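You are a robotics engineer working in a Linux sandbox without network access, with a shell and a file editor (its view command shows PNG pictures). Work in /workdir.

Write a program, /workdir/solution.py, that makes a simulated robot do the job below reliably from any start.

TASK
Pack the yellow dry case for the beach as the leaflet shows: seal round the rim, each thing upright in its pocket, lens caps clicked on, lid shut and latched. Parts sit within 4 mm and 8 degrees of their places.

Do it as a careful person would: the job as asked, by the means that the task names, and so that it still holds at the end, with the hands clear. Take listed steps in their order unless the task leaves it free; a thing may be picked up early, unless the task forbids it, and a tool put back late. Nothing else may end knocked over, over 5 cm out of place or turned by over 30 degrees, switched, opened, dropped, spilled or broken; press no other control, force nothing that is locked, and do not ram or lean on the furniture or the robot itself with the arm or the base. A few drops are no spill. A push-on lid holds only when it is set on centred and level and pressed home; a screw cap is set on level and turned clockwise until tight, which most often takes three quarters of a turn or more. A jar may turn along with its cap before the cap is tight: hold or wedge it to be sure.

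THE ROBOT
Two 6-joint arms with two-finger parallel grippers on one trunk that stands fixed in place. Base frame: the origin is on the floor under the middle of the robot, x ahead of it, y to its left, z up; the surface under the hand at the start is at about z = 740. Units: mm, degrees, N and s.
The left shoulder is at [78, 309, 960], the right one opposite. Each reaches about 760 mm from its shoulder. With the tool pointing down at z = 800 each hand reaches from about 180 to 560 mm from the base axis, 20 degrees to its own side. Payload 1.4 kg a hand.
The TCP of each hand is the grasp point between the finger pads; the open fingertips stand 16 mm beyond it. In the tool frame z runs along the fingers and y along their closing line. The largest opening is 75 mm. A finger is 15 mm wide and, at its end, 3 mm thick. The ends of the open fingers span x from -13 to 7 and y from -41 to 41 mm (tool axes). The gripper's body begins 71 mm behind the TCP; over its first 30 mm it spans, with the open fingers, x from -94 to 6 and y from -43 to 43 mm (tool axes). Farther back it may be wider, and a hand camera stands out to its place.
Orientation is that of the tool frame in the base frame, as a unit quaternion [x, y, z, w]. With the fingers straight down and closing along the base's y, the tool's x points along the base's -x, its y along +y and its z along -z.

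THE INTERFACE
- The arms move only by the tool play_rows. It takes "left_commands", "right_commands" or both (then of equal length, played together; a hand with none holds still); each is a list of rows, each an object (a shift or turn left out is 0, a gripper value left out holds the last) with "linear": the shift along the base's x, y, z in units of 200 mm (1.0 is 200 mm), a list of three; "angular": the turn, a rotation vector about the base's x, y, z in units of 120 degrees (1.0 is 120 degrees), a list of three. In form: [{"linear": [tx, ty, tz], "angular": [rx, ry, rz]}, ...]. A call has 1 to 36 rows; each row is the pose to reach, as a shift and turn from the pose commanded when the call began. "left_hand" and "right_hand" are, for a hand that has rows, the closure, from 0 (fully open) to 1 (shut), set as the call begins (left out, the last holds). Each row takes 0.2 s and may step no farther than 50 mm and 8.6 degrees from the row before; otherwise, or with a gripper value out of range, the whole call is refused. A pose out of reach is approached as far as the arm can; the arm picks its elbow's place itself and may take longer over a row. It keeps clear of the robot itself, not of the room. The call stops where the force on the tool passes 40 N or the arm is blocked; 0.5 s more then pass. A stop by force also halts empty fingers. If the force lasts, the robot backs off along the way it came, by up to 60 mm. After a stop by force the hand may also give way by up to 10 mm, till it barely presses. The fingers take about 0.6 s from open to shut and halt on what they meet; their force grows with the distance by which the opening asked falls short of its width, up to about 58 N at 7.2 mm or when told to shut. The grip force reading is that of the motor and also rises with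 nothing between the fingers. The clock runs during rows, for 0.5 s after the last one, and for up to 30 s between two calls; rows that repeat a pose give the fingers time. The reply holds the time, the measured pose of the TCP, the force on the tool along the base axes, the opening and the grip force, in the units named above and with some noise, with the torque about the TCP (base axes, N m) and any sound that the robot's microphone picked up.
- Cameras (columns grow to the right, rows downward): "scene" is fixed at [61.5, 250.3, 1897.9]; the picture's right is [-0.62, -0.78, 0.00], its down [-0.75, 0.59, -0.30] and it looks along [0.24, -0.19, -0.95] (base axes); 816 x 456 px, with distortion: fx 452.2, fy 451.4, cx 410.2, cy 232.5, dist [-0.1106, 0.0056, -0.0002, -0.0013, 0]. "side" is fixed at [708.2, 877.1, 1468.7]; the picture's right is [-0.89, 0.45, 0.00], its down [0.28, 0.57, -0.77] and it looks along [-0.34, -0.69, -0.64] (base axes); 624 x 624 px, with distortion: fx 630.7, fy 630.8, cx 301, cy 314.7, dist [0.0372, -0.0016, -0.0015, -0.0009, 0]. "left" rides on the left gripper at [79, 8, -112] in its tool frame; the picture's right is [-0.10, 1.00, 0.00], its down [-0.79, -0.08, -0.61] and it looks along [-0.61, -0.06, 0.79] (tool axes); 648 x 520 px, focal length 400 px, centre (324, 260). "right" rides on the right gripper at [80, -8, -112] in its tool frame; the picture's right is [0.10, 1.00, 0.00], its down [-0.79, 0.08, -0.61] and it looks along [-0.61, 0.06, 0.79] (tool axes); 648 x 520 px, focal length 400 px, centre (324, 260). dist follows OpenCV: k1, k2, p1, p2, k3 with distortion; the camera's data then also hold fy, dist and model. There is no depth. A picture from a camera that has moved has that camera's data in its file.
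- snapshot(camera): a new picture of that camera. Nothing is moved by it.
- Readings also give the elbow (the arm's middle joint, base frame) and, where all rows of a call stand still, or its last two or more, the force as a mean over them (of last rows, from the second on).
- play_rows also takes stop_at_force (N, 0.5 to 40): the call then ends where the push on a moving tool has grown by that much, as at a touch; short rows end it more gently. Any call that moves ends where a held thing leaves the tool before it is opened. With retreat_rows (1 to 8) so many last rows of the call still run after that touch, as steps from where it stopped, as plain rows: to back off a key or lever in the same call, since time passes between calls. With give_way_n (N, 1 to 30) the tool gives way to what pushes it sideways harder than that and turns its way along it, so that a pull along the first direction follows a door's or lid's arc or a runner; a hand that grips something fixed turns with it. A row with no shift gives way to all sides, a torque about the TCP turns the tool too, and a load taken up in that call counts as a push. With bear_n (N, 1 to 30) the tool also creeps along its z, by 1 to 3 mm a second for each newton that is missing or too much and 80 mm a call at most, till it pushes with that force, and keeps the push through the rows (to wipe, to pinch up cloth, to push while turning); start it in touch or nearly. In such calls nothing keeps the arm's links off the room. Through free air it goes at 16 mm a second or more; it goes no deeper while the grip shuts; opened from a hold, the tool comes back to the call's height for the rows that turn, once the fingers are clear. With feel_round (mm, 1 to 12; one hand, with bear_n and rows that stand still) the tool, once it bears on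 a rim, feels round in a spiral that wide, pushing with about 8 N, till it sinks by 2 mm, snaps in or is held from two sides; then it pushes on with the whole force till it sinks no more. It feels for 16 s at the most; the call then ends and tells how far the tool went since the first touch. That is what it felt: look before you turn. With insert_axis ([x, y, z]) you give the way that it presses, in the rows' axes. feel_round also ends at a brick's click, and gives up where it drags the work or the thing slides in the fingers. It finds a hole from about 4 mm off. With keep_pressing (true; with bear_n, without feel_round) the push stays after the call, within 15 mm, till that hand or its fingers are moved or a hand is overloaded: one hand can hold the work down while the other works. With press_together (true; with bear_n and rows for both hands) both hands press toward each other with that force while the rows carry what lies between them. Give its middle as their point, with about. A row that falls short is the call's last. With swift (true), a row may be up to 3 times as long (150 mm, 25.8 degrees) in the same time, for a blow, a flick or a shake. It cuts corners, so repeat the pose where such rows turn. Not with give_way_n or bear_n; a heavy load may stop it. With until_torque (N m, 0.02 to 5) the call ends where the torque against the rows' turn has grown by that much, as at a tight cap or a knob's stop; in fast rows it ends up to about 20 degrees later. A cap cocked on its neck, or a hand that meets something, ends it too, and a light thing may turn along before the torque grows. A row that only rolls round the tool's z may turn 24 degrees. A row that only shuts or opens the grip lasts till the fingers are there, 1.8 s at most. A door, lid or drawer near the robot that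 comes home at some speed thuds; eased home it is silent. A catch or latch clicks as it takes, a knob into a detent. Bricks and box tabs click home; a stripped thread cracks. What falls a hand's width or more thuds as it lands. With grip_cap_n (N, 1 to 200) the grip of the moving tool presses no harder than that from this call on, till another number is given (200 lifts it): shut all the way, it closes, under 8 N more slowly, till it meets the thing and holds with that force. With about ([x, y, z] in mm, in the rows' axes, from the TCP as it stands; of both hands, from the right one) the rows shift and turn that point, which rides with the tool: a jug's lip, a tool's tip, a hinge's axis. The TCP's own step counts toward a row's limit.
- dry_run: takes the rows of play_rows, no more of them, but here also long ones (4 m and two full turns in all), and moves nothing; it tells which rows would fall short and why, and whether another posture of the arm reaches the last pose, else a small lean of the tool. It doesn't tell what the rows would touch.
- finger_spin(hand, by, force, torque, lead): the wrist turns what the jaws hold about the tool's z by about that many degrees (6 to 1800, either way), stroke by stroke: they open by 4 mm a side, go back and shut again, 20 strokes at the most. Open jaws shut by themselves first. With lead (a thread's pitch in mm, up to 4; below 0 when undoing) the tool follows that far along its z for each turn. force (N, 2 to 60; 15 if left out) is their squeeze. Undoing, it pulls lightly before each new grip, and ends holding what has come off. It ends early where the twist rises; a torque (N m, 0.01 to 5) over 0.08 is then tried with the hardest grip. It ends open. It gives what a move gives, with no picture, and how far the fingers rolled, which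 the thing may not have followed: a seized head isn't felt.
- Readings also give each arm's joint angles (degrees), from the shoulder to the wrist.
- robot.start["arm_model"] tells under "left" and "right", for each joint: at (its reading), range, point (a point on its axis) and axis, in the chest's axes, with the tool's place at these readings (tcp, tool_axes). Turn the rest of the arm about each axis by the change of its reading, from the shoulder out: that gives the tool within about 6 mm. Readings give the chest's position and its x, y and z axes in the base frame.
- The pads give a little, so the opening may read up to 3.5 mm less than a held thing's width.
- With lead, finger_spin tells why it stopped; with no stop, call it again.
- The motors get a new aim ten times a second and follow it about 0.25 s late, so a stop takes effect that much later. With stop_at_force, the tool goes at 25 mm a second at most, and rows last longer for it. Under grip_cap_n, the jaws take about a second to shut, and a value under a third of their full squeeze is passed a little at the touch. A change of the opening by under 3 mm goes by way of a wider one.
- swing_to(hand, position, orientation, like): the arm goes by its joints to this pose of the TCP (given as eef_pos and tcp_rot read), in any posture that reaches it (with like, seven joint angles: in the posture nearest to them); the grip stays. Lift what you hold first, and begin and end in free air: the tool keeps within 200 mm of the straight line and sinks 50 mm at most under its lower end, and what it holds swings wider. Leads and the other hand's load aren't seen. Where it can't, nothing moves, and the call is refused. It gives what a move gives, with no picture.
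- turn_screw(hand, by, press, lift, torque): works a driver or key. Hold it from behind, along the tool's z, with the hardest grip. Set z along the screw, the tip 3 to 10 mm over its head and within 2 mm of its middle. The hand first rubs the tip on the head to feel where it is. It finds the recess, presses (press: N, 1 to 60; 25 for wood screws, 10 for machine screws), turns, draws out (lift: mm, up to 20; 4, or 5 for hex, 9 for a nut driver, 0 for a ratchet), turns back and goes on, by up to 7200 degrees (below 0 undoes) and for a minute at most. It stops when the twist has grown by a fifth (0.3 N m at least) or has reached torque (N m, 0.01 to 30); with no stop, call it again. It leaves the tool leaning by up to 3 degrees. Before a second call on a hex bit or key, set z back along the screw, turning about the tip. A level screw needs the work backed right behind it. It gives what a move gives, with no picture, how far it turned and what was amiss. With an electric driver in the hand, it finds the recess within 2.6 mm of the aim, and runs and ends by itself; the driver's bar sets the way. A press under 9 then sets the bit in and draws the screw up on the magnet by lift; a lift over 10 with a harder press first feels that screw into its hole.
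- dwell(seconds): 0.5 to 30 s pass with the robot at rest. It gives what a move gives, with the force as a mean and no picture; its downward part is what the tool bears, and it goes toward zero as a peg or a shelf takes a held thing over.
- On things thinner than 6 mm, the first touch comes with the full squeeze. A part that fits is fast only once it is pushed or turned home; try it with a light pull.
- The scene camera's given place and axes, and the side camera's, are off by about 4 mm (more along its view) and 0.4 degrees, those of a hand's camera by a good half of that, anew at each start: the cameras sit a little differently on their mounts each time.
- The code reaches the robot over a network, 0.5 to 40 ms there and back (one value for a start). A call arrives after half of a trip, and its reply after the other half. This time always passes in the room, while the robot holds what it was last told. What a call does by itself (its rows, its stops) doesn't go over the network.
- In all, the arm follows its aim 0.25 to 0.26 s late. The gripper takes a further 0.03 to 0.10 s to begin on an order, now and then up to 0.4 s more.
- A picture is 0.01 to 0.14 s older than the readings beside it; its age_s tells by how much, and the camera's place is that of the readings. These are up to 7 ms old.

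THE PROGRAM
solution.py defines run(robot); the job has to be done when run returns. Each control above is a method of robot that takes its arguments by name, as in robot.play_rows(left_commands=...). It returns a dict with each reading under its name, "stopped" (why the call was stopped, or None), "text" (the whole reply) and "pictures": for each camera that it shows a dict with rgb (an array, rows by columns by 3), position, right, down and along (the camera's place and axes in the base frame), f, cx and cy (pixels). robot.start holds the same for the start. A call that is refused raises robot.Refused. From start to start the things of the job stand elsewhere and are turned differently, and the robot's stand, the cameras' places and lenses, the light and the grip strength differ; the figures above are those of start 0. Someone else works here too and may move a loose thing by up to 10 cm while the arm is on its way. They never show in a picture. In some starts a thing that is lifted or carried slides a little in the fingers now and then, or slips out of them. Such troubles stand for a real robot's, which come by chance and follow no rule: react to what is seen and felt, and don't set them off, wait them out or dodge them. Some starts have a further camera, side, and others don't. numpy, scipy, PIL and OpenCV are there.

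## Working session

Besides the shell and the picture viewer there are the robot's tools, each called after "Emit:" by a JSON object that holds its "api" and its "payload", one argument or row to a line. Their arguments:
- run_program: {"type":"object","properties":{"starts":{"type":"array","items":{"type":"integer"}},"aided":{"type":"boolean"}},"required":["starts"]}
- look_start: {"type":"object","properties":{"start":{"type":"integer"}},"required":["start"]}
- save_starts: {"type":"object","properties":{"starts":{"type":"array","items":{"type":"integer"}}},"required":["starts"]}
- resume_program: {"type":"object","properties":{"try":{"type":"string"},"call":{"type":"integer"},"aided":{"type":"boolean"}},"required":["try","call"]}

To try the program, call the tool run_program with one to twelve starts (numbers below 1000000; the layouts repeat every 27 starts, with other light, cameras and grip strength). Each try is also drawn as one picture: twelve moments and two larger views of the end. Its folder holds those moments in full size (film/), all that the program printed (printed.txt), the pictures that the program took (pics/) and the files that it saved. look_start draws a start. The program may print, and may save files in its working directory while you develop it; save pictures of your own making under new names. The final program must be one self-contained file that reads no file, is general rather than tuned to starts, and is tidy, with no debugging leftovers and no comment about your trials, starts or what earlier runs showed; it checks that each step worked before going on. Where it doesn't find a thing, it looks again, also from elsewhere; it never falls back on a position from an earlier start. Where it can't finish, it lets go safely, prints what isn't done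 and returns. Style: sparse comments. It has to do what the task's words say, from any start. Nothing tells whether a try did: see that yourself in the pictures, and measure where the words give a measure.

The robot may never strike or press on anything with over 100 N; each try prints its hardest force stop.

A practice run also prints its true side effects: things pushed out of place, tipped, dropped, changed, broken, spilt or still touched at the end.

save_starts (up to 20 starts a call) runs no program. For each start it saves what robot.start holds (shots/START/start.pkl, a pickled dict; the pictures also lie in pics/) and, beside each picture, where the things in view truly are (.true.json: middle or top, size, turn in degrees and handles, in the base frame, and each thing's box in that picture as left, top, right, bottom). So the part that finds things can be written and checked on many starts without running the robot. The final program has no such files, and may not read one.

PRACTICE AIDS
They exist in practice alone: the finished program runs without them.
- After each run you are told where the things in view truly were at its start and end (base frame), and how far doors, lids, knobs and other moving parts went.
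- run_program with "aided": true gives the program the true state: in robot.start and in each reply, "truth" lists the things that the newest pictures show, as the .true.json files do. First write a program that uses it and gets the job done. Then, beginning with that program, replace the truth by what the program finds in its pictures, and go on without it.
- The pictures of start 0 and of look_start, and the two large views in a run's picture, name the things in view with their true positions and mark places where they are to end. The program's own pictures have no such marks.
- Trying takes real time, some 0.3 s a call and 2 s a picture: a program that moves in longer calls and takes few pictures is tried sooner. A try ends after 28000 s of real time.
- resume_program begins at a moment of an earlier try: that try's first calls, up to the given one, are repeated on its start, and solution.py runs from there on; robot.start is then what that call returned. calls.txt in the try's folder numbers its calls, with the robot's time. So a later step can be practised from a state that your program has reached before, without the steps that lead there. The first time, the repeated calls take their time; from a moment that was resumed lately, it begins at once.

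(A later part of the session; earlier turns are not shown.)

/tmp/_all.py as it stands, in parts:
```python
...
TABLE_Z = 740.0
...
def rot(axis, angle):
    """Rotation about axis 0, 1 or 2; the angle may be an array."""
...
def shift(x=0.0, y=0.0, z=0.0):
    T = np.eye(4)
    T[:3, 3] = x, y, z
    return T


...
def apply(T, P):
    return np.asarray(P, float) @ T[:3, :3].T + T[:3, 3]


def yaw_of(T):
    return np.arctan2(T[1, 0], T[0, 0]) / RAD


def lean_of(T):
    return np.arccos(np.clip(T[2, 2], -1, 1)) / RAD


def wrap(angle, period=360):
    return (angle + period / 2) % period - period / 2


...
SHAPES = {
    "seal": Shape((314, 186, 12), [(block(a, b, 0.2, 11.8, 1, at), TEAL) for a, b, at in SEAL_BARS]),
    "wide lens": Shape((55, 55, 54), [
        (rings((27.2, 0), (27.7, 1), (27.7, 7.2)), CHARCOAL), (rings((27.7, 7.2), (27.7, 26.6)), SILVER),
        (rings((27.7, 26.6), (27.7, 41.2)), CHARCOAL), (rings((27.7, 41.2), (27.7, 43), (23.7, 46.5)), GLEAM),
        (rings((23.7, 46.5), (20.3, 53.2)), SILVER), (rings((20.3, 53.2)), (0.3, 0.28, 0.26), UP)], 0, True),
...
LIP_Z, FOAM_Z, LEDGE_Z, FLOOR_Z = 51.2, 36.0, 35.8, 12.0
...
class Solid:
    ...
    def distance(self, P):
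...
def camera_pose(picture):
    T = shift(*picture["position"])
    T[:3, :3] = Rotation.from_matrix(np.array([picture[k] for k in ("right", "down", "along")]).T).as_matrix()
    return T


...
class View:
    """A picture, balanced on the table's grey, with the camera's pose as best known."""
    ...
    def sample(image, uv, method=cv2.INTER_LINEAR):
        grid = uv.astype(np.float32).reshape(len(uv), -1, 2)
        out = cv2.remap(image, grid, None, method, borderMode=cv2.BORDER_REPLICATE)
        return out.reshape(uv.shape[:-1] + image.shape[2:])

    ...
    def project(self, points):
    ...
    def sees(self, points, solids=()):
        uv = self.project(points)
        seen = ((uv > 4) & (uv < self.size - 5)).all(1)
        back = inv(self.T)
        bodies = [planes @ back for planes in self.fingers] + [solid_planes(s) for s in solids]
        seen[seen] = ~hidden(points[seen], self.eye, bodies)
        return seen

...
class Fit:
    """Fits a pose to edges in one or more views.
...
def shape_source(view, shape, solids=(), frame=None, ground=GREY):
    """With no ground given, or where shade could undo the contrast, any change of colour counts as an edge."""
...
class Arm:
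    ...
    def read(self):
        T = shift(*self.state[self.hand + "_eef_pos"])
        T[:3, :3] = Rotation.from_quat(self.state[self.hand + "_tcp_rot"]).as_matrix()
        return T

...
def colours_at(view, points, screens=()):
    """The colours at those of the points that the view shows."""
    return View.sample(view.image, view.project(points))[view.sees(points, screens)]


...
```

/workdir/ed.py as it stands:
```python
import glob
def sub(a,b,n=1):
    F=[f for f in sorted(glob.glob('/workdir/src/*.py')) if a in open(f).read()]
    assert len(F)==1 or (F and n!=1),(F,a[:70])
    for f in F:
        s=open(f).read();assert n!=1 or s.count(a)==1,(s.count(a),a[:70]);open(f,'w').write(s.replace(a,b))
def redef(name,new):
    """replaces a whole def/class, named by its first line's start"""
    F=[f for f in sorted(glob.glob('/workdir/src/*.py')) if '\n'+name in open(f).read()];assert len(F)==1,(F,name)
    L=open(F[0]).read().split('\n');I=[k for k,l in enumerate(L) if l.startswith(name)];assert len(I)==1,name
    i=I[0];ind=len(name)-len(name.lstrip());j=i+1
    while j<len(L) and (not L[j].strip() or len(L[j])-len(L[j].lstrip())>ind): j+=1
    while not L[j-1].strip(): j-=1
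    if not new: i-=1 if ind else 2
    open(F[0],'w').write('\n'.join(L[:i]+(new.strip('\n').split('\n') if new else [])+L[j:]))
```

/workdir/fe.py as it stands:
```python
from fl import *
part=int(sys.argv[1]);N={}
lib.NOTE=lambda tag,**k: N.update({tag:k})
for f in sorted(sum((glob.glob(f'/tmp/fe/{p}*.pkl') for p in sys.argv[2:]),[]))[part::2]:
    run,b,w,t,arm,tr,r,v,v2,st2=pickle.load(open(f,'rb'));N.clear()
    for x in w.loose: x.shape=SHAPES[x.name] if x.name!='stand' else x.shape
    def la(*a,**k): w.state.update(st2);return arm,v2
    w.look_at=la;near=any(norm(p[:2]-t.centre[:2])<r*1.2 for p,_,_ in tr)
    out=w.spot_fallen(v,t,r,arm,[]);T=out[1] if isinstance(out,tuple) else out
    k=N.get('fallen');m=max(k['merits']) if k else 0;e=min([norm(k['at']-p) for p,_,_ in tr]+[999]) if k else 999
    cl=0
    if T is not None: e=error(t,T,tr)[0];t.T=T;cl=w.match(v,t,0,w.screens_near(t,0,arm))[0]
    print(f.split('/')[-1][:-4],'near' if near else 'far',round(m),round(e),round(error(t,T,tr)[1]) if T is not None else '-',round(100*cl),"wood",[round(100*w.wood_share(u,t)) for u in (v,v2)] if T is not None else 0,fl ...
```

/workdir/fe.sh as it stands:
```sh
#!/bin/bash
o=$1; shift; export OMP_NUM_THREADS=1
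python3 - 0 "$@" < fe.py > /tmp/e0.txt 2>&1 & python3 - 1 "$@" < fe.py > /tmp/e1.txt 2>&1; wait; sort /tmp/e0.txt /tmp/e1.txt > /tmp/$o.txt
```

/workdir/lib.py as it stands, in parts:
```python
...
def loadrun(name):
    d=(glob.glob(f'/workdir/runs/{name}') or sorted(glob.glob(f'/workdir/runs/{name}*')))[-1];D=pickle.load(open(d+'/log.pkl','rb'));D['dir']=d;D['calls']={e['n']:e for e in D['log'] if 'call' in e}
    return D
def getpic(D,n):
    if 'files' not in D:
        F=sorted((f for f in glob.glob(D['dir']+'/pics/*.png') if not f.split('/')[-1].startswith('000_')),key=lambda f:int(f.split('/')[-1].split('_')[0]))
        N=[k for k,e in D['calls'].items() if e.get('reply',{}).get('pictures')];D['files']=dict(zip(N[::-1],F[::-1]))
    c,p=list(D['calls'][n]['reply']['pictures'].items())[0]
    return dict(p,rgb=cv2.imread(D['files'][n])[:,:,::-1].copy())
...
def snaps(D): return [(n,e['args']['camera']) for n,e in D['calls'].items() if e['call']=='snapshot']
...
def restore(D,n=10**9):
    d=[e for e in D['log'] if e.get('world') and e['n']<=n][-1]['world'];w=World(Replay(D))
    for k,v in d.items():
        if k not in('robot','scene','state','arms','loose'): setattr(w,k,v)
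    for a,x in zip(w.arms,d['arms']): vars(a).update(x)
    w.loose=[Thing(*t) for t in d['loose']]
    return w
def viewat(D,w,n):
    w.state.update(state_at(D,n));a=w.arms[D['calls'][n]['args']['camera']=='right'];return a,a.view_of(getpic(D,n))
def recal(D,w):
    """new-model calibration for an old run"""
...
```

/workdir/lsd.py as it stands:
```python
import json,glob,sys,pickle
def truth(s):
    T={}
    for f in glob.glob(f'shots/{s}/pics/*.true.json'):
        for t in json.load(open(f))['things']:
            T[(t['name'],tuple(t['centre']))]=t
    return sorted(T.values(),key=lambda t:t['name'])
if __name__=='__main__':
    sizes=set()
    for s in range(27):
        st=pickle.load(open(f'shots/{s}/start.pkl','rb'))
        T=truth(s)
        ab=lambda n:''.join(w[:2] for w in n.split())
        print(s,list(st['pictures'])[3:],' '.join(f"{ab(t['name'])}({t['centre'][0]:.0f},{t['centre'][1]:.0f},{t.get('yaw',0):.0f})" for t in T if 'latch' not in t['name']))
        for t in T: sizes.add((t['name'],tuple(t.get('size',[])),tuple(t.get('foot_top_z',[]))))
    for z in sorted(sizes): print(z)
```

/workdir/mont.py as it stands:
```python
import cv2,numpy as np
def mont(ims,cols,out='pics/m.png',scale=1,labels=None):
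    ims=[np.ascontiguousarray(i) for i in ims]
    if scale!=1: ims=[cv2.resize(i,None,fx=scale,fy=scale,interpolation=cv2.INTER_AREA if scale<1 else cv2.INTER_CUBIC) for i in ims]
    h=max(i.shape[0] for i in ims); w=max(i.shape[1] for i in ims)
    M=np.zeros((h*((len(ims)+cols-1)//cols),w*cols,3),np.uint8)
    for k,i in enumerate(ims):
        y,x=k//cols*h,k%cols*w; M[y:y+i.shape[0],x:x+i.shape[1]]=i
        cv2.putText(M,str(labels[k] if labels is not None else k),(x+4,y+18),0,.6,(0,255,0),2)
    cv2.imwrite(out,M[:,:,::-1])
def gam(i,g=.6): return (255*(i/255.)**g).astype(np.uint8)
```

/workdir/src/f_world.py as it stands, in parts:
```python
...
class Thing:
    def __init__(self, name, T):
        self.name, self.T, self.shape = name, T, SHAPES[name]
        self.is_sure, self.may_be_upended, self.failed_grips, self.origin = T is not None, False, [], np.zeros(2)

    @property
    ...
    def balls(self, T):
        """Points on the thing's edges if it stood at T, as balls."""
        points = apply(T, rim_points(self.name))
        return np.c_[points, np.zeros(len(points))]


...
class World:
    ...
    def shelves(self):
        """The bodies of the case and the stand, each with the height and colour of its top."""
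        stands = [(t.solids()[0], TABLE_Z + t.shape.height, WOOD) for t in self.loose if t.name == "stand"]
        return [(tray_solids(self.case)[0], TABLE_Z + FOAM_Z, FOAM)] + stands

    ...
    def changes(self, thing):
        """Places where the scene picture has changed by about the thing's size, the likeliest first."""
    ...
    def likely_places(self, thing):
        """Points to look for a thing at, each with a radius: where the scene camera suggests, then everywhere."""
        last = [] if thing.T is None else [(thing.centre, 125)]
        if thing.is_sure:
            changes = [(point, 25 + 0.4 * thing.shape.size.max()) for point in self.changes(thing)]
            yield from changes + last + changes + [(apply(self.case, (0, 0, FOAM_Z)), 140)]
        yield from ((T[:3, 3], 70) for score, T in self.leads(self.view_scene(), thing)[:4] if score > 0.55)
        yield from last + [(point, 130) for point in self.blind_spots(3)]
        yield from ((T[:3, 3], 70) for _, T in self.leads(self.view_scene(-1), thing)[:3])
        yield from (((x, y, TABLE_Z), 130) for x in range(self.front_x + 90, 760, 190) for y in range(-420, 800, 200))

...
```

```bash
cd /workdir && python3 - <<'E'
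exec(open('ed.py').read())
redef('    def wood_share(','''
    def wood_share(self, view, thing):
        """How much of the silhouette of a thing at the stand has the stand's colour."""
        if all(body.distance(thing.foot) > 30 for body, _, _ in self.shelves()[1:]):
            return 0
        points = np.vstack([k * thing.balls(thing.T)[:, :3] + (1 - k) * thing.centre for k in (0.2, 0.5, 0.8)])
        r, g, b = colours_at(view, points).T
        darkest = 0.3 * any(max(colour) < 0.3 for _, colour, _ in thing.shape.parts)
        return np.sum((g > darkest) & (1.12 * g < r) & (r < 1.7 * g) & (g > 1.15 * b)) / len(points)
''')
E
time ./fe.sh b43 card_041_start1029 phone_041_start1030_2 phone_038_start220 phone_038_start233 card_027_start5_838 card_037 card_027_start5_1033 phone_028_start5_316 phone_025_start32_2; cat /tmp/b43.txt
```

```text
card_027_start5_1033 near 250 5 2 0 wood [27, 19]
card_027_start5_838 near 284 8 90 144 wood [25, 25]
card_037_start198_470 near 291 2 6 0 wood [17, 25]
card_037_start198_485 near 251 2 6 0 wood [12, 23]
card_041_start1029_492 far 204 159 1 113 wood [42, 50]
card_041_start1029_513 near 0 999 - 0 wood 0
phone_025_start32_246 near 305 7 7 169 wood [30, 0]
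phone_025_start32_264 near 309 5 8 167 wood [31, 0]
phone_028_start5_316 near 234 6 0 155 wood [9, 60]
phone_038_start220_224 near 186 1 1 131 wood [0, 0]
phone_038_start220_229 far 122 256 0 0 wood [62, 83]
phone_038_start220_244 far 125 257 0 127 wood [60, 81]
phone_038_start233_249 near 191 10 2 158 wood [0, 0]
phone_038_start233_254 far 190 180 12 127 wood [1, 22]
phone_038_start233_259 near 204 16 3 143 wood [0, 0]
phone_038_start233_263 near 133 45 38 0 wood [0, 0]
phone_038_start233_268 far 126 237 15 137 wood [37, 86]
phone_041_start1030_277 near 176 61 24 0 wood [6, 17]
phone_041_start1030_298 near 0 999 - 0 wood 0
real	3m4.081s
user	5m54.086s
sys	0m1.580s
```

```bash
cd /workdir && python3 - <<'E'
exec(open('ed.py').read())
sub('''            changes = [(point, 25 + 0.4 * thing.shape.size.max()) for point in self.changes(thing)]
            yield from changes + last + changes + [(apply(self.case, (0, 0, FOAM_Z)), 140)]
''','''            changes = [(point, 25 + 0.4 * thing.shape.size.max()) for point in self.changes(thing)]
            thing.traces = changes + thing.traces[:3]
            yield from changes + last + thing.traces + [(apply(self.case, (0, 0, FOAM_Z)), 140)]
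''')
sub('''        self.is_sure, self.may_be_upended, self.failed_grips, self.origin = T is not None, False, [], np.zeros(2)
''','''        self.is_sure, self.may_be_upended, self.origin = T is not None, False, np.zeros(2)
        self.failed_grips, self.traces = [], []
''')
E
ls runs | grep -E "^(041|036)"; cat mm.py; python3 - runs/041_start1024 /tmp/a.png 118 120 123 < mm.py;  python3 - runs/041_start1027 /tmp/b.png 142 144 146 < mm.py; grep -l "seal" runs/*/o.txt | xargs grep -lE "fallen.*seal|seal is not" | head -30
```

```text
036_start162
036_start163
036_start164
036_start175
036_start176
036_start179
036_start180
036_start183
036_start185
036_start186
036_start188
036_start59
041_start1023
041_start1024
041_start1025
041_start1026
041_start1027
041_start1028
041_start1029
041_start1030
041_start1031
041_start1033
041_start1034
041_start1035
import sys,cv2,numpy as np
d=sys.argv[1];names=sys.argv[3:];ims=[]
for n in names:
    import glob
    f=glob.glob(f'/workdir/runs/{d}/pics/{int(n):03d}_*.png')[0]
    im=cv2.imread(f);im=(255*(im/255.)**0.7).astype(np.uint8);im=cv2.resize(im,(432,346),interpolation=cv2.INTER_AREA)
    cv2.putText(im,f.split('/')[-1][:-4],(4,16),0,0.55,(0,255,255),1);ims.append(im)
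while len(ims)%4: ims.append(ims[0]*0)
cv2.imwrite(sys.argv[2],np.vstack([np.hstack(ims[i:i+4]) for i in range(0,len(ims),4)]))
runs/025_start28/o.txt
runs/025_start44/o.txt
runs/027_start41/o.txt
runs/031_start29/o.txt
runs/035_start70/o.txt
runs/036_start176/o.txt
runs/038_start233/o.txt
runs/041_start1024/o.txt
runs/041_start1027/o.txtTraceback (most recent call last):
  File "<stdin>", line 5, in <module>
IndexError: list index out of range
Traceback (most recent call last):
  File "<stdin>", line 5, in <module>
IndexError: list index out of range
```

View /tmp/a.png

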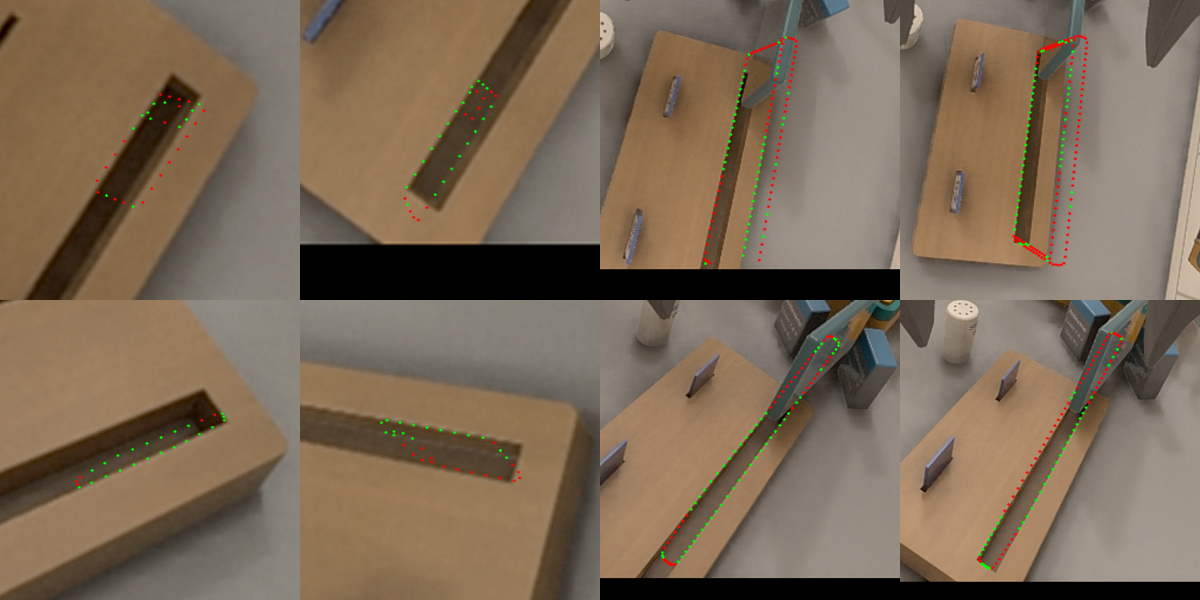

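View /tmp/b.png

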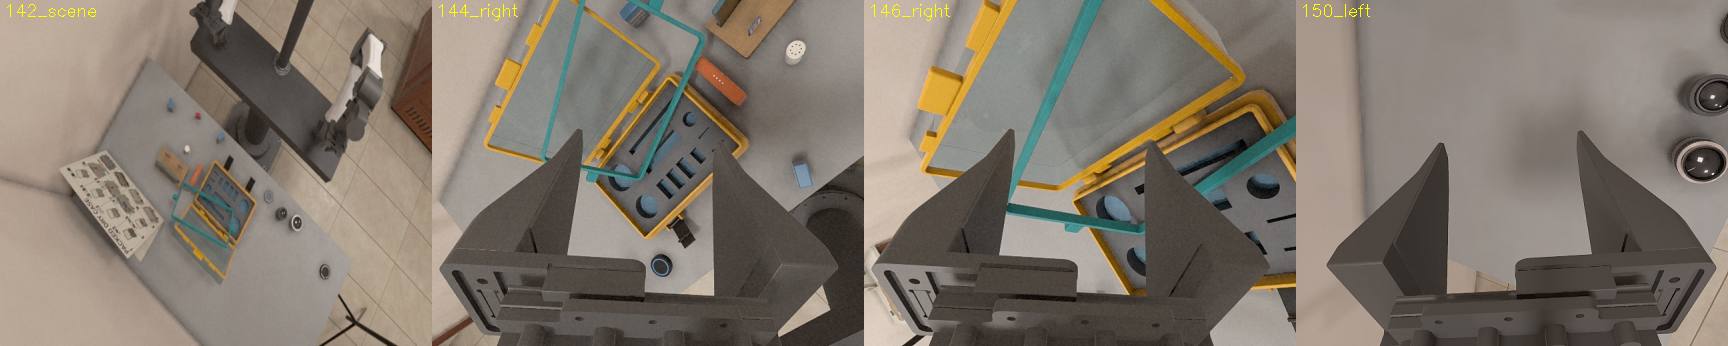

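```bash
cd /workdir && sed -n 1,139p src/a_geom.py | grep -A7 -E "^def (exp6|apply|shift|rot|nudged|gap|lean_of)" | head -90; sed -n 440,496p src/d_vision.py; for r in 025_start28 025_start44 027_start41 031_start29 035_start70 036_start176 036_start164 038_start233 041_start1024 041_start1027; do echo $r; grep -nE "FAULT|SETBACK|changes|fallen" runs/$r/o.txt | head -4 | cut -c1-200; done
```

```text
def rot(axis, angle):
    """Rotation about axis 0, 1 or 2; the angle may be an array."""
    a = np.asarray(angle, float) * RAD
    i, j = (axis + 1) % 3, (axis + 2) % 3
    T = np.zeros(a.shape + (4, 4))
    T[..., axis, axis] = T[..., 3, 3] = 1
    T[..., i, i] = T[..., j, j] = np.cos(a)
    T[..., j, i], T[..., i, j] = np.sin(a), -np.sin(a)
--
def shift(x=0.0, y=0.0, z=0.0):
    T = np.eye(4)
    T[:3, 3] = x, y, z
    return T


def flat(x, y, yaw=0.0, z=TABLE_Z):
    return shift(x, y, z) @ rot(2, yaw)
--
def exp6(v):
    T = shift(*v[:3])
    T[:3, :3] = cv2.Rodrigues(np.array(v[3:], float) * RAD)[0]
    return T


def log6(T):
    return np.r_[T[:3, 3], Rotation.from_matrix(T[:3, :3]).as_rotvec() / RAD]
--
def gap(A, B):
    """Shift and turn from A to B, in base axes."""
    return np.r_[B[:3, 3] - A[:3, 3], log6(B @ inv(A))[3:]]


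def nudged(T, v):
    N = exp6(v) @ T
    N[:3, 3] = T[:3, 3] + v[:3]
    return N


def apply(T, P):
    return np.asarray(P, float) @ T[:3, :3].T + T[:3, 3]


def yaw_of(T):
    return np.arctan2(T[1, 0], T[0, 0]) / RAD


def lean_of(T):
    return np.arccos(np.clip(T[2, 2], -1, 1)) / RAD


def wrap(angle, period=360):
    return (angle + period / 2) % period - period / 2


            sights = self.sights(step)
            if not sights:
                break
            rate = np.vstack([s.rate for s in sights])
            offset, weight = np.hstack([s.measure(reach) for s in sights])
            move = np.zeros(6)
            for scale in (0.6, 0.45, 0.3, 0.3):
                w = 0.7 * weight / (1 + ((offset - rate @ move) / (scale * reach)) ** 2) ** 2
                information = rate.T @ (rate * w[:, None]) + np.eye(6)
                move = np.linalg.solve(information, rate.T @ (w * offset) - step)
            step = step + move
            agree = weight * np.exp(-0.5 * (offset - rate @ move) ** 2)
            result = (agree.sum() - 0.3 * len(agree) - 0.4 * step @ step, agree.sum() / max(len(agree), 20),
                      len(agree), step, information)
        return result


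def shape_source(view, shape, solids=(), frame=None, ground=GREY):
    """With no ground given, or where shade could undo the contrast, any change of colour counts as an edge."""
    def edges(view, T):
        E = outline(view, shape, T, ground or GREY)
        E[(ground is None or shape.is_pale) | (abs(E[:, 9:]).max(1) < 0.28 * bool(shape.sheen)), 9:] = 0
        return E[view.sees(apply(T, E[:, :3]), solids)]
    return view, np.eye(4) if frame is None else frame, edges


def case_source(view, filled=(), solids=(), is_shut=False):
    def edges(view, T):
        eye = apply(inv(T), view.eye)
        E = shut_case_edges(eye) if is_shut else case_edges(eye, filled)
        return E[view.sees(apply(T, E[:, :3]), solids)]
    return view, np.eye(4), edges


def case_fits(view, solids):
    """Edge fits for the likeliest places of the open case on the table; its pockets tell which way round it is."""
    found = sweep(view, CASE, (250, -350), (720, 550), 240, turns_for(CASE, 7), 7, solids)
    return [Fit([case_source(view, solids=solids)], T @ rot(2, turn), (7, 7, 0, 0, 0, 3))
            for score, T in found[:3] if score > 0.45 for turn in (0, 180)]


def leaflet_pose(view, solids):
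    found = sweep(view, LEAFLET, (480, -520), (900, 520), 180, rot(2, np.arange(-112, -66, 4)), 9, solids)
    if not found or found[0][0] < 0.5:
        return None
    return Fit([shape_source(view, LEAFLET, solids)], found[0][1], (8, 8, 0, 0, 0, 2)).T


def finger_source(view, opening):
    border = np.array([(-44.7, 1.8, -28.4), (-12.7, -0.1, 7.8), (-2.7, 0.2, 17.3),
                       (5.6, 2.8, 15.4), (5.9, 7.5, -11.8), (6, 17.9, -37)]) + (0, opening / 2, 0)
    rows = []
    for side, (k, count) in itertools.product((-1, 1), ((0, 16), (1, 9), (3, 14), (4, 20))):
        a, b = border[k:k + 2] * (1, side, 1)
        rows += [[*(a + (b - a) * t), *(b - a) / norm(b - a), 0, side * np.sign(k - 2), 0, 0.6, 0.6, 0.6]
                 for t in np.linspace(0.1, 0.9, count)]
    return view, view.T @ inv(view.mount), lambda *_: np.array(rows)
025_start28
34:53 FAULT k=24 of=29
35:56 SETBACK why=the left arm was stopped on its way: the held thing left the tool
37:61 changes at=[[605.0, 292.0]] odds=[16.2]
44:67 fallen name=seal merits=[59.4 56.4 164. ] at=[512.3 44.9 789.5] up=[0. -0. 1.] bedded=False q=0.40/106
025_start44
33:50 SETBACK why=the seal is not in the fingers
35:55 changes at=[[554.0, 584.0]] odds=[25.6]
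110:183 FAULT k=3 of=21
111:186 SETBACK why=the left arm was stopped on its way: the held thing left the tool
027_start41
48:63 SETBACK why=the seal is not in the fingers
50:68 changes at=[[554.0, 408.0]] odds=[25.6]
57:82 SETBACK why=no clear way for the left arm
031_start29
47:53 SETBACK why=the seal is not in the fingers
49:58 changes at=[[899.0, 332.0]] odds=[19.8]
035_start70
43:51 SETBACK why=the seal is not in the fingers
45:56 changes at=[[634.0, 436.0]] odds=[24.8]
252:401 SETBACK why=the card needs another grasp
258:408 SETBACK why=the card needs another grasp
036_start176
66:100 SETBACK why=no clear way for the left arm
73:124 SETBACK why=no clear way for the left arm
80:146 SETBACK why=no clear way for the left arm
87:170 SETBACK why=no clear way for the left arm
036_start164
49:56 SETBACK why=the left arm was stopped on its way: stopped in row 10 (left hand): the held thing left the tool; the commanded pose is now the measured one
51:61 changes at=[[686.0, 392.0]] odds=[20.1]
038_start233
43:47 SETBACK why=the seal needs another grasp
48:54 SETBACK why=the seal is not where it was
49:56 changes at=[] odds=[]
160:235 FAULT k=11 of=18
041_start1024
61:88 FAULT k=9 of=22
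62:91 SETBACK why=the left arm was stopped on its way: the held thing left the tool
64:96 changes at=[[528.0, 452.0]] odds=[21.4]
76:104 fallen name=seal merits=[69.8] at=[443.1 392. 755. ] up=[-0. -0. 1.] bedded=False
041_start1027
69:109 FAULT k=23 of=33
70:112 SETBACK why=the left arm was stopped on its way: the held thing left the tool
72:117 changes at=[[625.0, -24.0], [649.0, 348.0]] odds=[12.5 10.7]
79:121 fallen name=seal merits=[106.4 70.6 96.2 93.4] at=[710.1 82.1 755.2] up=[-0. -0. 1.] bedded=False
```

```bash
cd /workdir && python3 - <<'E'
exec(open('ed.py').read())
sub('''def finger_source(view, opening):''','''def teal_rays(view):
    """Some of the rays on which the view shows the seal's colour, as the eye and a point on the table."""
    x, y = np.mgrid[-100:1100:2.5, -800:1100:2.5]
    points = np.dstack([x, y, TABLE_Z + 0 * x])
    r, g, b = np.moveaxis(View.sample(view.image, view.project(points)), 2, 0)
    points = points[g - r - 2 * np.maximum(abs(b - g) - 0.04, 0) > 0.2]
    points = points[view.sees(points)]
    return [(view.eye, point) for point in points[::len(points) // 70 + 1]]


def trace_seal(views):
    """The pose, leaning anyhow, that puts the seal on most of its colour in the views; None if there is too little."""
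    rays, rng = np.array([ray for view in views for ray in teal_rays(view)]), np.random.default_rng(0)
    if len(rays) < 30:
        return None
    eyes, points = rays[:, 0], rays[:, 1]
    middles = points[rng.integers(len(points), size=(12000, 4))].mean(1) + rng.normal((0, 0, 50), 35, (12000, 3))
    turns = Rotation.from_euler("xyz", rng.normal(0, (20, 15, 360), (12000, 3)), degrees=True)
    for blur in np.repeat((30, 20, 13, 9, 6), 5):
        R = turns.as_matrix()
        E, P = (eyes - middles[:, None]) @ R, (points - middles[:, None]) @ R
        hits = E[..., :2] + (P - E)[..., :2] * E[..., 2:] / (E - P)[..., 2:]
        miss = (abs(hits) - (133, 90)).max(2)
        cost = (miss ** 2 / (miss ** 2 + blur ** 2)).mean(1)
        cost += abs(middles[:, 2] - abs(R[:, 2]) @ (133, 90, 6) - TABLE_Z - 25).clip(25) / 1000
        best = np.repeat(np.argsort(cost)[:30], 50)
        steps = rng.normal(size=(len(best), 6)) * blur * (np.arange(len(best))[:, None] % 50) / 70
        middles, turns = middles[best] + steps[:, :3] * (1, 1, 2), turns[best] * Rotation.from_rotvec(steps[:, 3:] / 60)
    T = shift(*middles[0])
    T[:3, :3] = turns[0].as_matrix()
    return T @ rot(0, 180 * (T[2, 2] < 0)) @ shift(z=-6)


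def finger_source(view, opening):''')
E
cat > sr.py <<'E'
from lib import *
EV=[('025_start28',61),('025_start44',55),('027_start41',68),('031_start29',58),('035_start70',56),('036_start164',61),('038_start233',56),('041_start1024',96),('041_start1027',117)]
for run,n0 in EV:
    D=loadrun(run);w=restore(D,n0)
    if len(w.arms[0].errors)!=12:
        try: w=recal(D,w)
        except Exception as e: print(run,'skip');continue
    S=[(n,c) for n,c in snaps(D) if n>=n0][:6];p=getpic(D,S[0][0]);assert S[0][1]=='scene',S
    views=[View(p,w.scene_error@camera_pose(p))]+[viewat(D,w,n)[1] for n,c in S[1:] if c!='scene'][:2]
    tr=[x for n,c in S for x in D['calls'][n]['reply'].get('truth',[]) if x['name']=='case seal']
    print(run,[len(teal_rays(v)) for v in views],'true',tr and (tr[0]['centre'],tr[0].get('tilt'),tr[0]['yaw']))
    for k in (1,2,3):
        t=time.time();T=trace_seal(views[:k])
        if T is None: print('  none');continue
        o=[k,Thing('seal',T).centre,round(lean_of(T)),round(wrap(yaw_of(T),180)),round(time.time()-t,1)]
        if k>1:
            f=Fit([shape_source(v,SHAPES['seal'],ground=None) for v in views[1:k]],T,(3,3,4,2,2,1));o+=[round(f.quality,2),f.count,Thing('seal',f.T).centre,round(lean_of(f.T))]
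        print('  ',*o)
E
export OMP_NUM_THREADS=1; python3 - < sr.py 2>&1 | head -60
```

```text
025_start28 [68, 67, 70] true ([557.0, 75.0, 804.0], 7, 100.0)
   1 [551.3   71.73 806.46] 7 -80 0.7
   2 [552.27  73.45 804.97] 10 -81 1.2 0.82 114 [555.5   73.4  804.76] 8
   3 [552.33  73.67 807.56] 7 -81 1.7 0.8 412 [555.12  73.47 803.93] 6
025_start44 [69, 69, 64] true ([526.0, 565.0, 746.0], 0, 75.0)
   1 [518.92 571.32 752.81] 2 77 0.6
   2 [519.95 568.33 755.42] 1 76 1.1 0.9 260 [522.67 566.67 746.62] 0
   3 [522.57 566.24 759.32] 7 76 1.7 0.8 479 [523.24 565.94 747.58] 2
027_start41 [69, 69, 64] true ([568.0, 377.0, 746.0], 0, 175.0)
   1 [567.86 385.09 755.99] 1 -4 0.5
   2 [567.4  379.55 763.28] 3 -4 1.2 0.93 256 [566.66 375.87 745.93] 0
   3 [567.22 377.49 756.46] 6 -6 1.8 0.89 485 [566.69 375.93 745.34] 0
031_start29 [67, 70, 70] true ([784.0, 341.0, 746.0], 0, -1.0)
   1 [767.9  330.24 779.81] 4 -2 0.6
   2 [782.66 340.12 750.25] 1 -1 1.2 0.87 264 [783.8  341.69 748.61] 0
   3 [782.66 340.14 750.05] 1 -1 1.8 0.88 570 [783.81 341.49 748.5 ] 0
035_start70 [67, 67, 69] true ([664.0, 422.0, 746.0], 0, -92.0)
   1 [664.4  422.03 751.64] 1 88 0.5
   2 [665.43 422.99 746.68] 0 88 1.1 0.88 228 [666.21 422.79 741.22] 1
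   3 [665.23 422.91 747.43] 1 88 1.6 0.8 491 [664.07 423.13 746.99] 0
036_start164 [68, 68, 66] true ([682.0, 405.0, 746.0], 0, 3.0)
   1 [681.87 404.1  748.17] 1 4 0.5
   2 [681.91 404.7  747.57] 0 4 1.1 0.79 290 [681.73 404.8  747.16] 0
   3 [681.87 404.48 750.73] 1 4 1.6 0.71 538 [684.71 404.76 750.26] 1
038_start233 [70, 67, 70] true ([603.0, 646.0, 746.0], 0, 81.0)
   1 [584.82 641.29 774.4 ] 4 80 0.6
   2 [597.29 648.55 749.61] 1 82 1.4 0.92 254 [598.62 649.95 746.21] 0
   3 [597.13 648.54 749.84] 2 82 1.8 0.86 448 [597.92 649.13 748.14] 1
041_start1024 [68, 70, 69] true ([465.0, 375.0, 793.0], 17, -103.0)
   1 [465.19 377.44 786.25] 15 76 0.6
   2 [465.27 375.49 791.64] 16 76 1.2 0.95 240 [465.54 375.3  792.15] 17
   3 [465.44 375.76 792.27] 17 77 1.8 0.91 475 [465.31 375.16 792.89] 17
041_start1027 [69, 68, 69] true ([616.0, -7.0, 859.0], 47, 104.0)
   1 [613.36  -6.4  868.68] 46 -76 0.6
   2 [613.9   -8.79 860.05] 46 -76 1.2 0.94 248 [615.72  -9.39 858.64] 46
   3 [614.24  -8.98 859.49] 46 -76 1.8 0.94 469 [615.43  -9.52 859.15] 47
```

```bash
cd /workdir && sed -n 100,198p src/i_close.py; grep -n "seal" src/g_grasp.py
```

```text
        arm.move(way_out(arm.pose, 45, 0), 8)

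    def shut(self, ends):
        """Takes the flap to the first of these angles that a hand can follow it to; tells whether it clicked."""
        for end in ends:
            plans = {arm: self.plan(arm, end) for arm in self.world.arms}
            arm = min(plans, key=lambda a: plans[a][0] + 2 * self.tried.count(a))
            cost, *plan = plans[arm]
            if np.isfinite(cost):
                break
        else:
            raise Setback("no hand can follow the %s" % self.name)
        NOTE("plan", name=self.name, hand=arm.hand, end=end, yaw=plan[0], tilts=plan[2][[0, -1]])
        self.tried.append(arm)
        clicks = arm.clicks
        with suppress(Setback):
            self.follow(arm, self.grab(arm, *plan))
            if self.side and self.is_held(arm):
                # The wrist is the softest joint, so the push is made by bending it.
                lever = arm.pose[:3, :3] @ (WRIST - (0, 0, WRIST_LINK))
                step = np.cross(lever, self.world.case[:3, 0]) / 78 + (0, 0, 0.2)
                press_home(arm, step, clicks, 42, 9 + 2 * len(self.tried))
        self.release(arm)
        return arm.clicks > clicks


def is_shut(world):
    """Whether the lid's yellow handle shows at the front of the case."""
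    handle = np.array(list(itertools.product(range(-16, 17, 4), (-106, -102, -98), [56])))
    view, case = world.view_case((0, -70, LIP_Z))
    colours = colours_at(view, apply(case, handle))
    return len(colours) > 0 and np.mean(colours[:, 0] > 1.8 * colours[:, 2]) > 0.7


def shut_lid(world):
    lid = Flap(world)
    for _ in range(4):
        with suppress(Setback):
            world.view_case((0, 20, LIP_Z))
            lid.shut(range(0, 40, 3))
        lid.angle = 0
        with suppress(Setback):
            if is_shut(world):
                return
        lid.angle = LID_OPEN
    raise Setback("the lid does not shut")


def latch_angle(world, side):
    """The widest angle at which a view from above shows the latch's black tip."""
    view, case = world.view_case((side * 55, -105, 45))
    tip = np.array(list(itertools.product(range(-10, 11, 4), [-5], (47, 50))))
    for angle in range(LATCH_OPEN, 0, -5):
        colours = colours_at(view, apply(case @ latch_frame(side, angle), tip))
        if len(colours) and np.mean(colours.max(1) < 0.48) > 0.6:
            return angle
    return 0


def shut_latch(world, side):
    latch = Flap(world, side)
    with suppress(Setback):
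        world.view_case((side * 55, -80, LIP_Z))
    for _ in range(6):
        if latch.shut((0, 4, 8, 12)):
            latch.angle = 0
            return
        latch.angle = max(latch_angle(world, side), 5)
        NOTE("latch", angle=latch.angle)
    raise Setback("a latch does not catch")


# ---------------------------------------------------------------- the job

def run(robot):
    world = World(robot)
    try:
        world.survey()
        NOTE("ck", world=world)
        finish(world)
    except (Setback, robot.Refused) as trouble:
        missing = [place[0] for place in PLACES if place not in world.filled]
        missing += ["lid"] * bool(world.lid) + ["latch" for angle in world.latches.values() if angle]
        print("Stopped: %s. Not done: %s." % (trouble, ", ".join(missing)))
    for arm in world.arms:
        try:
            world.park(arm)
        except Setback as trouble:
            print("The %s arm stays where it is: %s." % (arm.hand, trouble))


def finish(world):
    for place in PLACES:
        if place not in world.filled:
            pack(world, place)
    shut_lid(world)
    for side in (-1, 1):
        shut_latch(world, side)
    print("The case is packed, shut and latched.")
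38:def seal_grasps():
51:    if name == "seal":
52:        return seal_grasps()
284:    goal = world.case @ shift(x, y, LIP_Z - DEPTHS[name] if name == "seal" else z)
305:        if thing.name != "seal" and limit > PASS_COST:
311:    if chain or thing.name == "seal":
```

```bash
cd /workdir && sed -n 1,327p src/g_grasp.py
```

```text
# ---------------------------------------------------------------- choosing grasps

# How far (lean, twist) the pads may be off a thing's faces; closing then draws it into line.
SQUARE = [(0, 0)]
SKEWS = (SQUARE, [(lean, twist) for lean in (0, -4, 4, -8, 8) for twist in (0, -12, 12)],
         [(lean, twist) for lean in (0, -12, 12, -16, 16, -20, 20) for twist in (0, -12, 12, -24, 24)])
PASS_COST, LID_COST = 4.0, 8.0


def way_out(poses, distance, upward=1.0):
    """The poses drawn back along the fingers and, by that weight, upward."""
    out = np.multiply(UP, upward) - poses[..., :3, 2]
    moved = poses.copy()
    moved[..., :3, 3] += distance * out / norm(out, axis=-1, keepdims=True)
    return moved


def dipped(x, y, z, yaw, tilt):
    """The tool pose whose fingertips reach down to z."""
    return tool((x, y, z + max(16 * np.cos(tilt * RAD) + a * np.sin(tilt * RAD) for a in (7, -6))), yaw, tilt)


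def tipped(x, y, z, tilt):
    """The same with the fingertips, rather than the TCP, over x and y."""
    return dipped(x - 11 * np.sin(tilt * RAD), y, z, 0, tilt)


def columns(rows):
    return tuple(np.array(column) for column in zip(*rows))


def clears_palm(name, grasp):
    return Thing(name, None).balls(inv(grasp))[:, 2].min() > -46


def seal_grasps():
    rows = []
    for tilt, side in itertools.product(range(-20, 66, 5), (-1, 1)):
        for face, wall, stations in ((0, 89.8, (-105, -70, -35, 0, 40, 80)), (90, 132.9, (-64, -46, -28, 28, 55))):
            for along in stations:
                cost = (tilt / 32) ** 2 + ((along + 30) / 45) ** 2
                rows.append((rot(2, face) @ tipped(along, side * wall, 4.5, tilt), 6, 0, cost))
    return columns(rows)


@lru_cache
def top_grasps(name, lean=0):
    """Tool poses in the thing's frame, its extent across and along the pads, and a cost."""
    if name == "seal":
        return seal_grasps()
    shape, rows = SHAPES[name], []
    faces = (0, 90) if name in ("battery", "card reader") else (0, 180) if shape.turn == 360 else (0,)
    depths = (-5.5,) if "cap" in name else (10, 6) if "lens" in name else (-2, -6) if name == "card" else (8, 2, -4)
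    pivot = shift(z=shape.height * (0.3 if shape.turn == 360 else 0.7))
    for face, (rank, depth), tilt in itertools.product(faces, enumerate(depths), range(-45, 76, 5)):
        length, width = shape.size[:2][::-1 if face == 90 else 1]
        for along in (0, -15, -30, -45, 20) if length > 60 else (0,):
            G = dipped(along, 0, shape.height - depth - 16, 0, tilt)
            if abs(along) < length / 2 - 5 and clears_palm(name, rot(2, face) @ G):
                cost = (tilt / 32) ** 2 + 0.5 * rank ** 2 + (along / 22) ** 2 + 0.3 * (width > length)
                spread = 2 * (shape.height - pivot[2, 3]) * np.sin(abs(lean) * RAD)
                rows.append((rot(2, face) @ pivot @ rot(0, lean) @ inv(pivot) @ G, width + spread, length, cost))
    return columns(rows)


@lru_cache
def all_grasps(name):
    """Tool poses, widths and costs of the grasps from every side."""
    shape, rows = SHAPES[name], []
    for rest, face, tilt in itertools.product(shape.rests, (0, 90, 180, 270), range(-30, 46, 15)):
        back = inv(rot(2, face) @ rest)
        length, width, height = shape.size @ abs(back[:3, :3])
        if width > 67 or (shape.is_round and abs(back[0, 1]) < 0.5):
            continue
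        is_rolling = shape.is_round and abs(back[2, 0]) > 0.5
        depths = [height / 2 + 7] if is_rolling else sorted({min(depth, height - 1.2) for depth in (11, 20)})
        reach = 0 if shape.is_round and not is_rolling else max(0.4 * length - 4, 0)
        for depth, along in itertools.product(depths, sorted({-reach, 0, reach})):
            G = back @ tipped(along, 0, height - depth, tilt)
            cost = (tilt / 60) ** 2 + (along / 40) ** 2 + 8 / depth
            if clears_palm(name, G):
                rows += [(rot(2, turn) @ G, width, cost) for turn in range(0, 180 if shape.is_round else 1, 30)]
    return columns(rows)


def pose_costs(arm, poses, openings, solids, rise, upward=1.0, enough=7.0, leaves=True):
    """What it costs to work at each pose and to leave it; infinite where the arm cannot."""
    openings = np.broadcast_to(openings, len(poses))
    stations = [poses] + [way_out(poses, 20, upward), way_out(poses, HOVER, upward), shift(z=rise) @ poses] * leaves
    free = np.min([arm.slack(P) for P in stations], 0)
    room = np.where(free > 2.5, enough, -1.0)
    for P, opening in itertools.product(stations, np.unique(openings)):
        k = np.flatnonzero((room > 0.5) & (openings == opening))
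        if len(k):
            room[k] = np.minimum(room[k], arm.room(P[k], opening, solids, None, enough))
    cost = (np.maximum(14 - free, 0) / 8) ** 3 + ((enough - room) / 5.5) ** 2
    return np.where((room > 0.5) & (openings < 80), cost, np.inf)


def cheapest(costs, count):
    order = np.argsort(costs)[:count]
    return order[np.isfinite(costs[order])]


class Hold:
    """A hand's grasp of a thing: the tool's pose in the thing's frame, and the same before the fingers close.

    The goal is where this grasp puts the thing; the meeting is where it takes the thing from the other hand.
    """

    def __init__(self, arm, thing, grasp, width, cost, goal=None):
        self.arm, self.thing, self.width, self.cost, self.goal = arm, thing, width, cost, goal
        self.grasp = self.reach = grasp
        self.opening = min(width + 14, 75)
        self.meeting, self.lid_plan, self.first_grasp, self.views = None, None, None, []
        self.drift, self.was_pushed = np.zeros(2), False

    @property
    def is_held(self):
        return self.first_grasp is not None and max(self.width - 5, 0.3) < self.arm.opening < self.width + 7

    @property
    def is_askew(self):
        return self.arm.opening > self.width + 1

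    @property
    def load(self):
        return self.thing.balls(inv(self.grasp))

    @property
    def pose(self):
        return self.arm.pose @ inv(self.grasp)


class Access:
    """For each top grasp of a thing at T: the arm's cheapest tool pose, the opening it needs, and the cost."""

    def __init__(self, arm, thing, T, solids, spare, rise, skews, qualms=lambda poses: 0):
        self.arm, self.thing, self.T = arm, thing, T
        self.grasps, self.widths = top_grasps(thing.name)[:2]
        self.cost = np.full(len(self.grasps), np.inf)
        self.poses, self.openings = np.zeros_like(self.grasps), np.zeros(len(self.grasps))
        turn = thing.shape.turn
        for (lean, twist), upward in itertools.product(skews, (1.0,) if skews is SQUARE else (1.0, 0.0)):
            if twist and turn != 180:
                continue
            G, width, length, cost = top_grasps(thing.name, lean)
            poses = T @ rot(2, np.arange(0, 360, turn or 15) + twist)[:, None] @ G
            opening = width + spare + length * np.sin(abs(twist) * RAD)
            costs = pose_costs(arm, poses.reshape(-1, 4, 4), np.tile(opening, len(poses)), solids, rise, upward)
            costs = costs.reshape(len(poses), -1) + cost / 2 + 0.6 * abs(lean) + 0.15 * abs(twist) + qualms(poses)
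            k = np.flatnonzero(costs.min(0) < self.cost)
            self.cost[k], self.openings[k], self.poses[k] = costs.min(0)[k], opening[k], poses[costs.argmin(0)[k], k]

    def taking(self, k, give=None):
        hold = Hold(self.arm, self.thing, self.grasps[k], self.widths[k], self.cost[k])
        hold.reach, hold.opening = inv(self.T) @ self.poses[k], min(self.openings[k], 75)
        if give:
            hold.goal, hold.cost = give.poses[k] @ inv(hold.grasp), hold.cost + give.cost[k]
        return hold

    def givings(self):
        turns = rot(2, np.arange(0, 360, self.thing.shape.turn or 30))
        return [Hold(self.arm, self.thing, G, self.widths[k], self.cost[k], self.poses[k] @ inv(G))
                for k in self.varied(40) for G in turns @ self.grasps[k]]

    def varied(self, count):
        """The cheapest grasps, leaving out those that are much like a cheaper one."""
        kept = []
        for k in cheapest(self.cost, 400):
            if len(kept) < count and all(norm(gap(self.grasps[k], self.grasps[j])) > 12 for j in kept):
                kept.append(k)
        return kept


def lying_holds(world, thing, arms, solids):
    grasps, widths, costs = all_grasps(thing.name)
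    poses = thing.T @ grasps
    k = np.flatnonzero(poses[:, 2, 2] < -0.3)
    holds = []
    for arm in arms:
        total = costs[k] + thing.misgivings(poses[k]) + 2 + 2 * poses[k, 2, 2]
        total += pose_costs(arm, poses[k], widths[k] + 10, solids, world.sunk(thing) + 6)
        holds += [Hold(arm, thing, grasps[k[j]], widths[k[j]], total[j]) for j in cheapest(total, 10)]
    for hold in holds:
        hold.opening = min(hold.width + 10, 75)
    return holds


def pass_costs(hold, options):
    """What it costs each of the other hand's holds to take over; infinite where the grippers would meet."""
    grasps = inv(hold.grasp) @ np.array([option.grasp for option in options])
    widths = np.array([option.width for option in options])
    solids = hand_solids(np.eye(4), hold.width)
    room = np.where(grasps[:, 2, 2] < 0.4, 14.0, -1.0)
    stations = [(grasps @ shift(z=-d), 14) for d in (0, 20, 45)] + [(shift(z=d) @ grasps, 0) for d in (0, 20, 45)]
    for (P, spare), width in itertools.product(stations, np.unique(widths)):
        k = np.flatnonzero((room > 3) & (widths == width))
        room[k] = np.minimum(room[k], clearance(moved_balls(P[k], hand_balls(width + spare)), solids, 14.0))
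    return np.where(room > 3, [option.cost for option in options] + ((14 - room) / 6) ** 2 + PASS_COST, np.inf)


def plan_meeting(world, hold, onward):
    """A pose, low and if possible beside the case, in which the thing can change hands; or None."""
    solids = world.fixtures([hold.thing])
    turns = np.tile(np.eye(4), (3000, 1, 1))
    turns[:, :3, :3] = Rotation.random(len(turns), random_state=0).as_matrix()
    across = turns[:, 1] @ (hold.grasp - onward.grasp)[:, 2] * SIGN[hold.arm.hand]
    turns = turns[np.argsort(-across)[:500]] @ shift(z=-hold.thing.shape.height / 2)
    T = np.vstack([shift(x, y, TABLE_Z + z) @ turns for x in (300, 380, 460) for y in (-160, -80, 0, 80, 160)
                   for z in (110, 160, 220)])
    stations = [(h, T @ h.grasp @ shift(z=-d)) for h in (hold, onward) for d in (0, HOVER)]
    free = np.min([h.arm.slack(P) for h, P in stations], 0)
    cost = (np.maximum(20 - free, 0) / 8) ** 2 + (T[:, 2, 3] + np.maximum(world.front_x + 115 - T[:, 0, 3], 0)) / 60
    cost -= np.minimum(norm(T[:, :2, 3] - world.case[:2, 3], axis=1), 220) / 100
    k = cheapest(np.where(free > 8, cost, np.inf), 600)
    for h, P in stations:
        k = k[h.arm.room(P[k], h.opening, solids, h.load) > 22]
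    for j in k[:40]:
        giver = hold.arm.solids(stations[0][1][j], hold.width)
        balls = arm_balls(onward.arm.base, [ik(onward.arm.base, P[j]) for _, P in stations[2:]], onward.opening)
        if min(clearance(balls, giver[:3]).min(), clearance(balls[:, -13:], giver).min()) > 18:
            return T[j]
    return None


def outlook(holds, givings):
    """A guess at the cost still to come after each of one hand's holds; less if the other can take it home."""
    others = [giving for giving in givings if giving.arm is not holds[0].arm]
    detour = min(giving.cost + PASS_COST * (3.5 if giving in others else 2.5) for giving in givings)
    own = np.array([hold.cost for hold in holds])
    return np.min([own + detour] + [pass_costs(g, holds) + g.cost for g in others[::len(others) // 8 + 1]], 0) - own


def plan_passes(world, firsts, gives, limit=np.inf):
    """The cheapest run of holds that starts with one of the first and ends at the goal; or None."""
    thing, order, queue = gives[0].thing, itertools.count(), []
    givings = [giving for give in gives for giving in give.givings()]

    @lru_cache
    def go_betweens(arm):
        holds = [Hold(arm, thing, *row) for row in zip(*all_grasps(thing.name))]
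        return holds, outlook(holds, givings)

    def extend(chain, options, to_come):
        costs = chain[-1].cost + pass_costs(chain[-1], options)
        for k in cheapest(costs + to_come, 4):
            onward = copy(options[k])
            onward.cost = costs[k]
            heapq.heappush(queue, (costs[k] + to_come[k] - 1.5 * len(chain), next(order), chain + [onward], False))
            to_come[k] += 0.5

    for arm in world.arms if givings else ():
        holds = [hold for hold in firsts if hold.arm is arm]
        if holds:
            for hold, cost in zip(holds, outlook(holds, givings)):
                queue.append((hold.cost + cost, next(order), [hold], False))
    queue = sorted(queue)[:16]
    for _ in range(90):
        if not queue or queue[0][0] >= limit:
            break
        hope, _, chain, is_detour = heapq.heappop(queue)
        hold, other = chain[-1], world.other(chain[-1].arm)
        if is_detour:
            extend(chain, *go_betweens(other))
            continue
        if len(chain) > 1:
            hold.meeting = plan_meeting(world, *chain[-2:])
            if hold.meeting is None:
                continue
            if hold.goal is not None:
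                return chain
        lasts = [giving for giving in givings if giving.arm is other]
        if lasts:
            extend(chain, lasts, np.zeros(len(lasts)))
        heapq.heappush(queue, (hope + 0.1, next(order), chain, True))
    return None


def plan_gives(world, thing, place):
    name, x, y, z = place
    goal = world.case @ shift(x, y, LIP_Z - DEPTHS[name] if name == "seal" else z)
    for skews in (SQUARE, [(-3, 0), (3, 0)]):
        gives = [Access(arm, thing, goal, world.fixtures([thing]), 4, DEPTHS[name] + 6, skews) for arm in world.arms]
        if min(give.cost.min() for give in gives) < np.inf:
            break
    return gives


def plan_holds(world, gives, arms, solids):
    """The holds, hand after hand, that bring a thing to its place if one of the arms takes it; or None."""
    thing, chain, limit = gives[0].thing, None, np.inf

    def qualms(poses):
        return thing.misgivings(poses) + (world.overlean(thing, poses) / 4) ** 2

    for skews in SKEWS if lean_of(thing.T) < 40 else ():
        takes = [Access(arm, thing, thing.T, solids, 12, world.sunk(thing) + 6, skews, qualms) for arm in arms]
        for hold in [take.taking(k, give) for take in takes for give in gives if give.arm is take.arm
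                     for k in cheapest(take.cost + give.cost, 1)]:
            if hold.cost - PASS_COST < limit:
                chain, limit = [hold], hold.cost - PASS_COST
        if thing.name != "seal" and limit > PASS_COST:
            passes = plan_passes(world, [take.taking(k) for take in takes for k in take.varied(60)], gives, limit)
            if passes and passes[-1].cost < limit + 1.5:
                chain, limit = passes, passes[-1].cost - 1.5
        if limit < 2.2 * PASS_COST:
            break
    if chain or thing.name == "seal":
        return chain
    return plan_passes(world, lying_holds(world, thing, arms, solids), gives)


def plan_rests(world, hold):
    """Poses in which the held thing can be left, the best first: as it stood, or on a roomy patch of the table."""
    arm, thing = hold.arm, hold.thing
    solids = world.solids(arm, [thing])
    T = np.array([flat(x, y, yaw) @ rest for x in range(world.front_x + 100, 620, 50) for y in range(-400, 600, 50)
                  for yaw in range(0, 360, 30) for rest in thing.shape.rests if (rest @ hold.grasp)[2, 2] < -0.3])
    room = clearance(moved_balls(T, thing.balls(np.eye(4))), solids[1:], 60.0)
    cost = np.where(room > 10, norm(T[:, :3, 3] - thing.T[:3, 3], axis=1) / 150 - room / 15 - 2 * T[:, 2, 2], np.inf)
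    T, cost = np.vstack([[thing.T], T]), np.r_[-10 if lean_of(thing.T) < 15 and not hold.is_askew else np.inf, cost]
    k = cheapest(np.where(arm.slack(T @ hold.grasp) > 2.5, cost, np.inf), 400)
    cost = cost[k] + pose_costs(arm, shift(z=2) @ T[k] @ hold.grasp, hold.width + 8, solids, 8)
    return T[k[cheapest(cost, 4)]]
```

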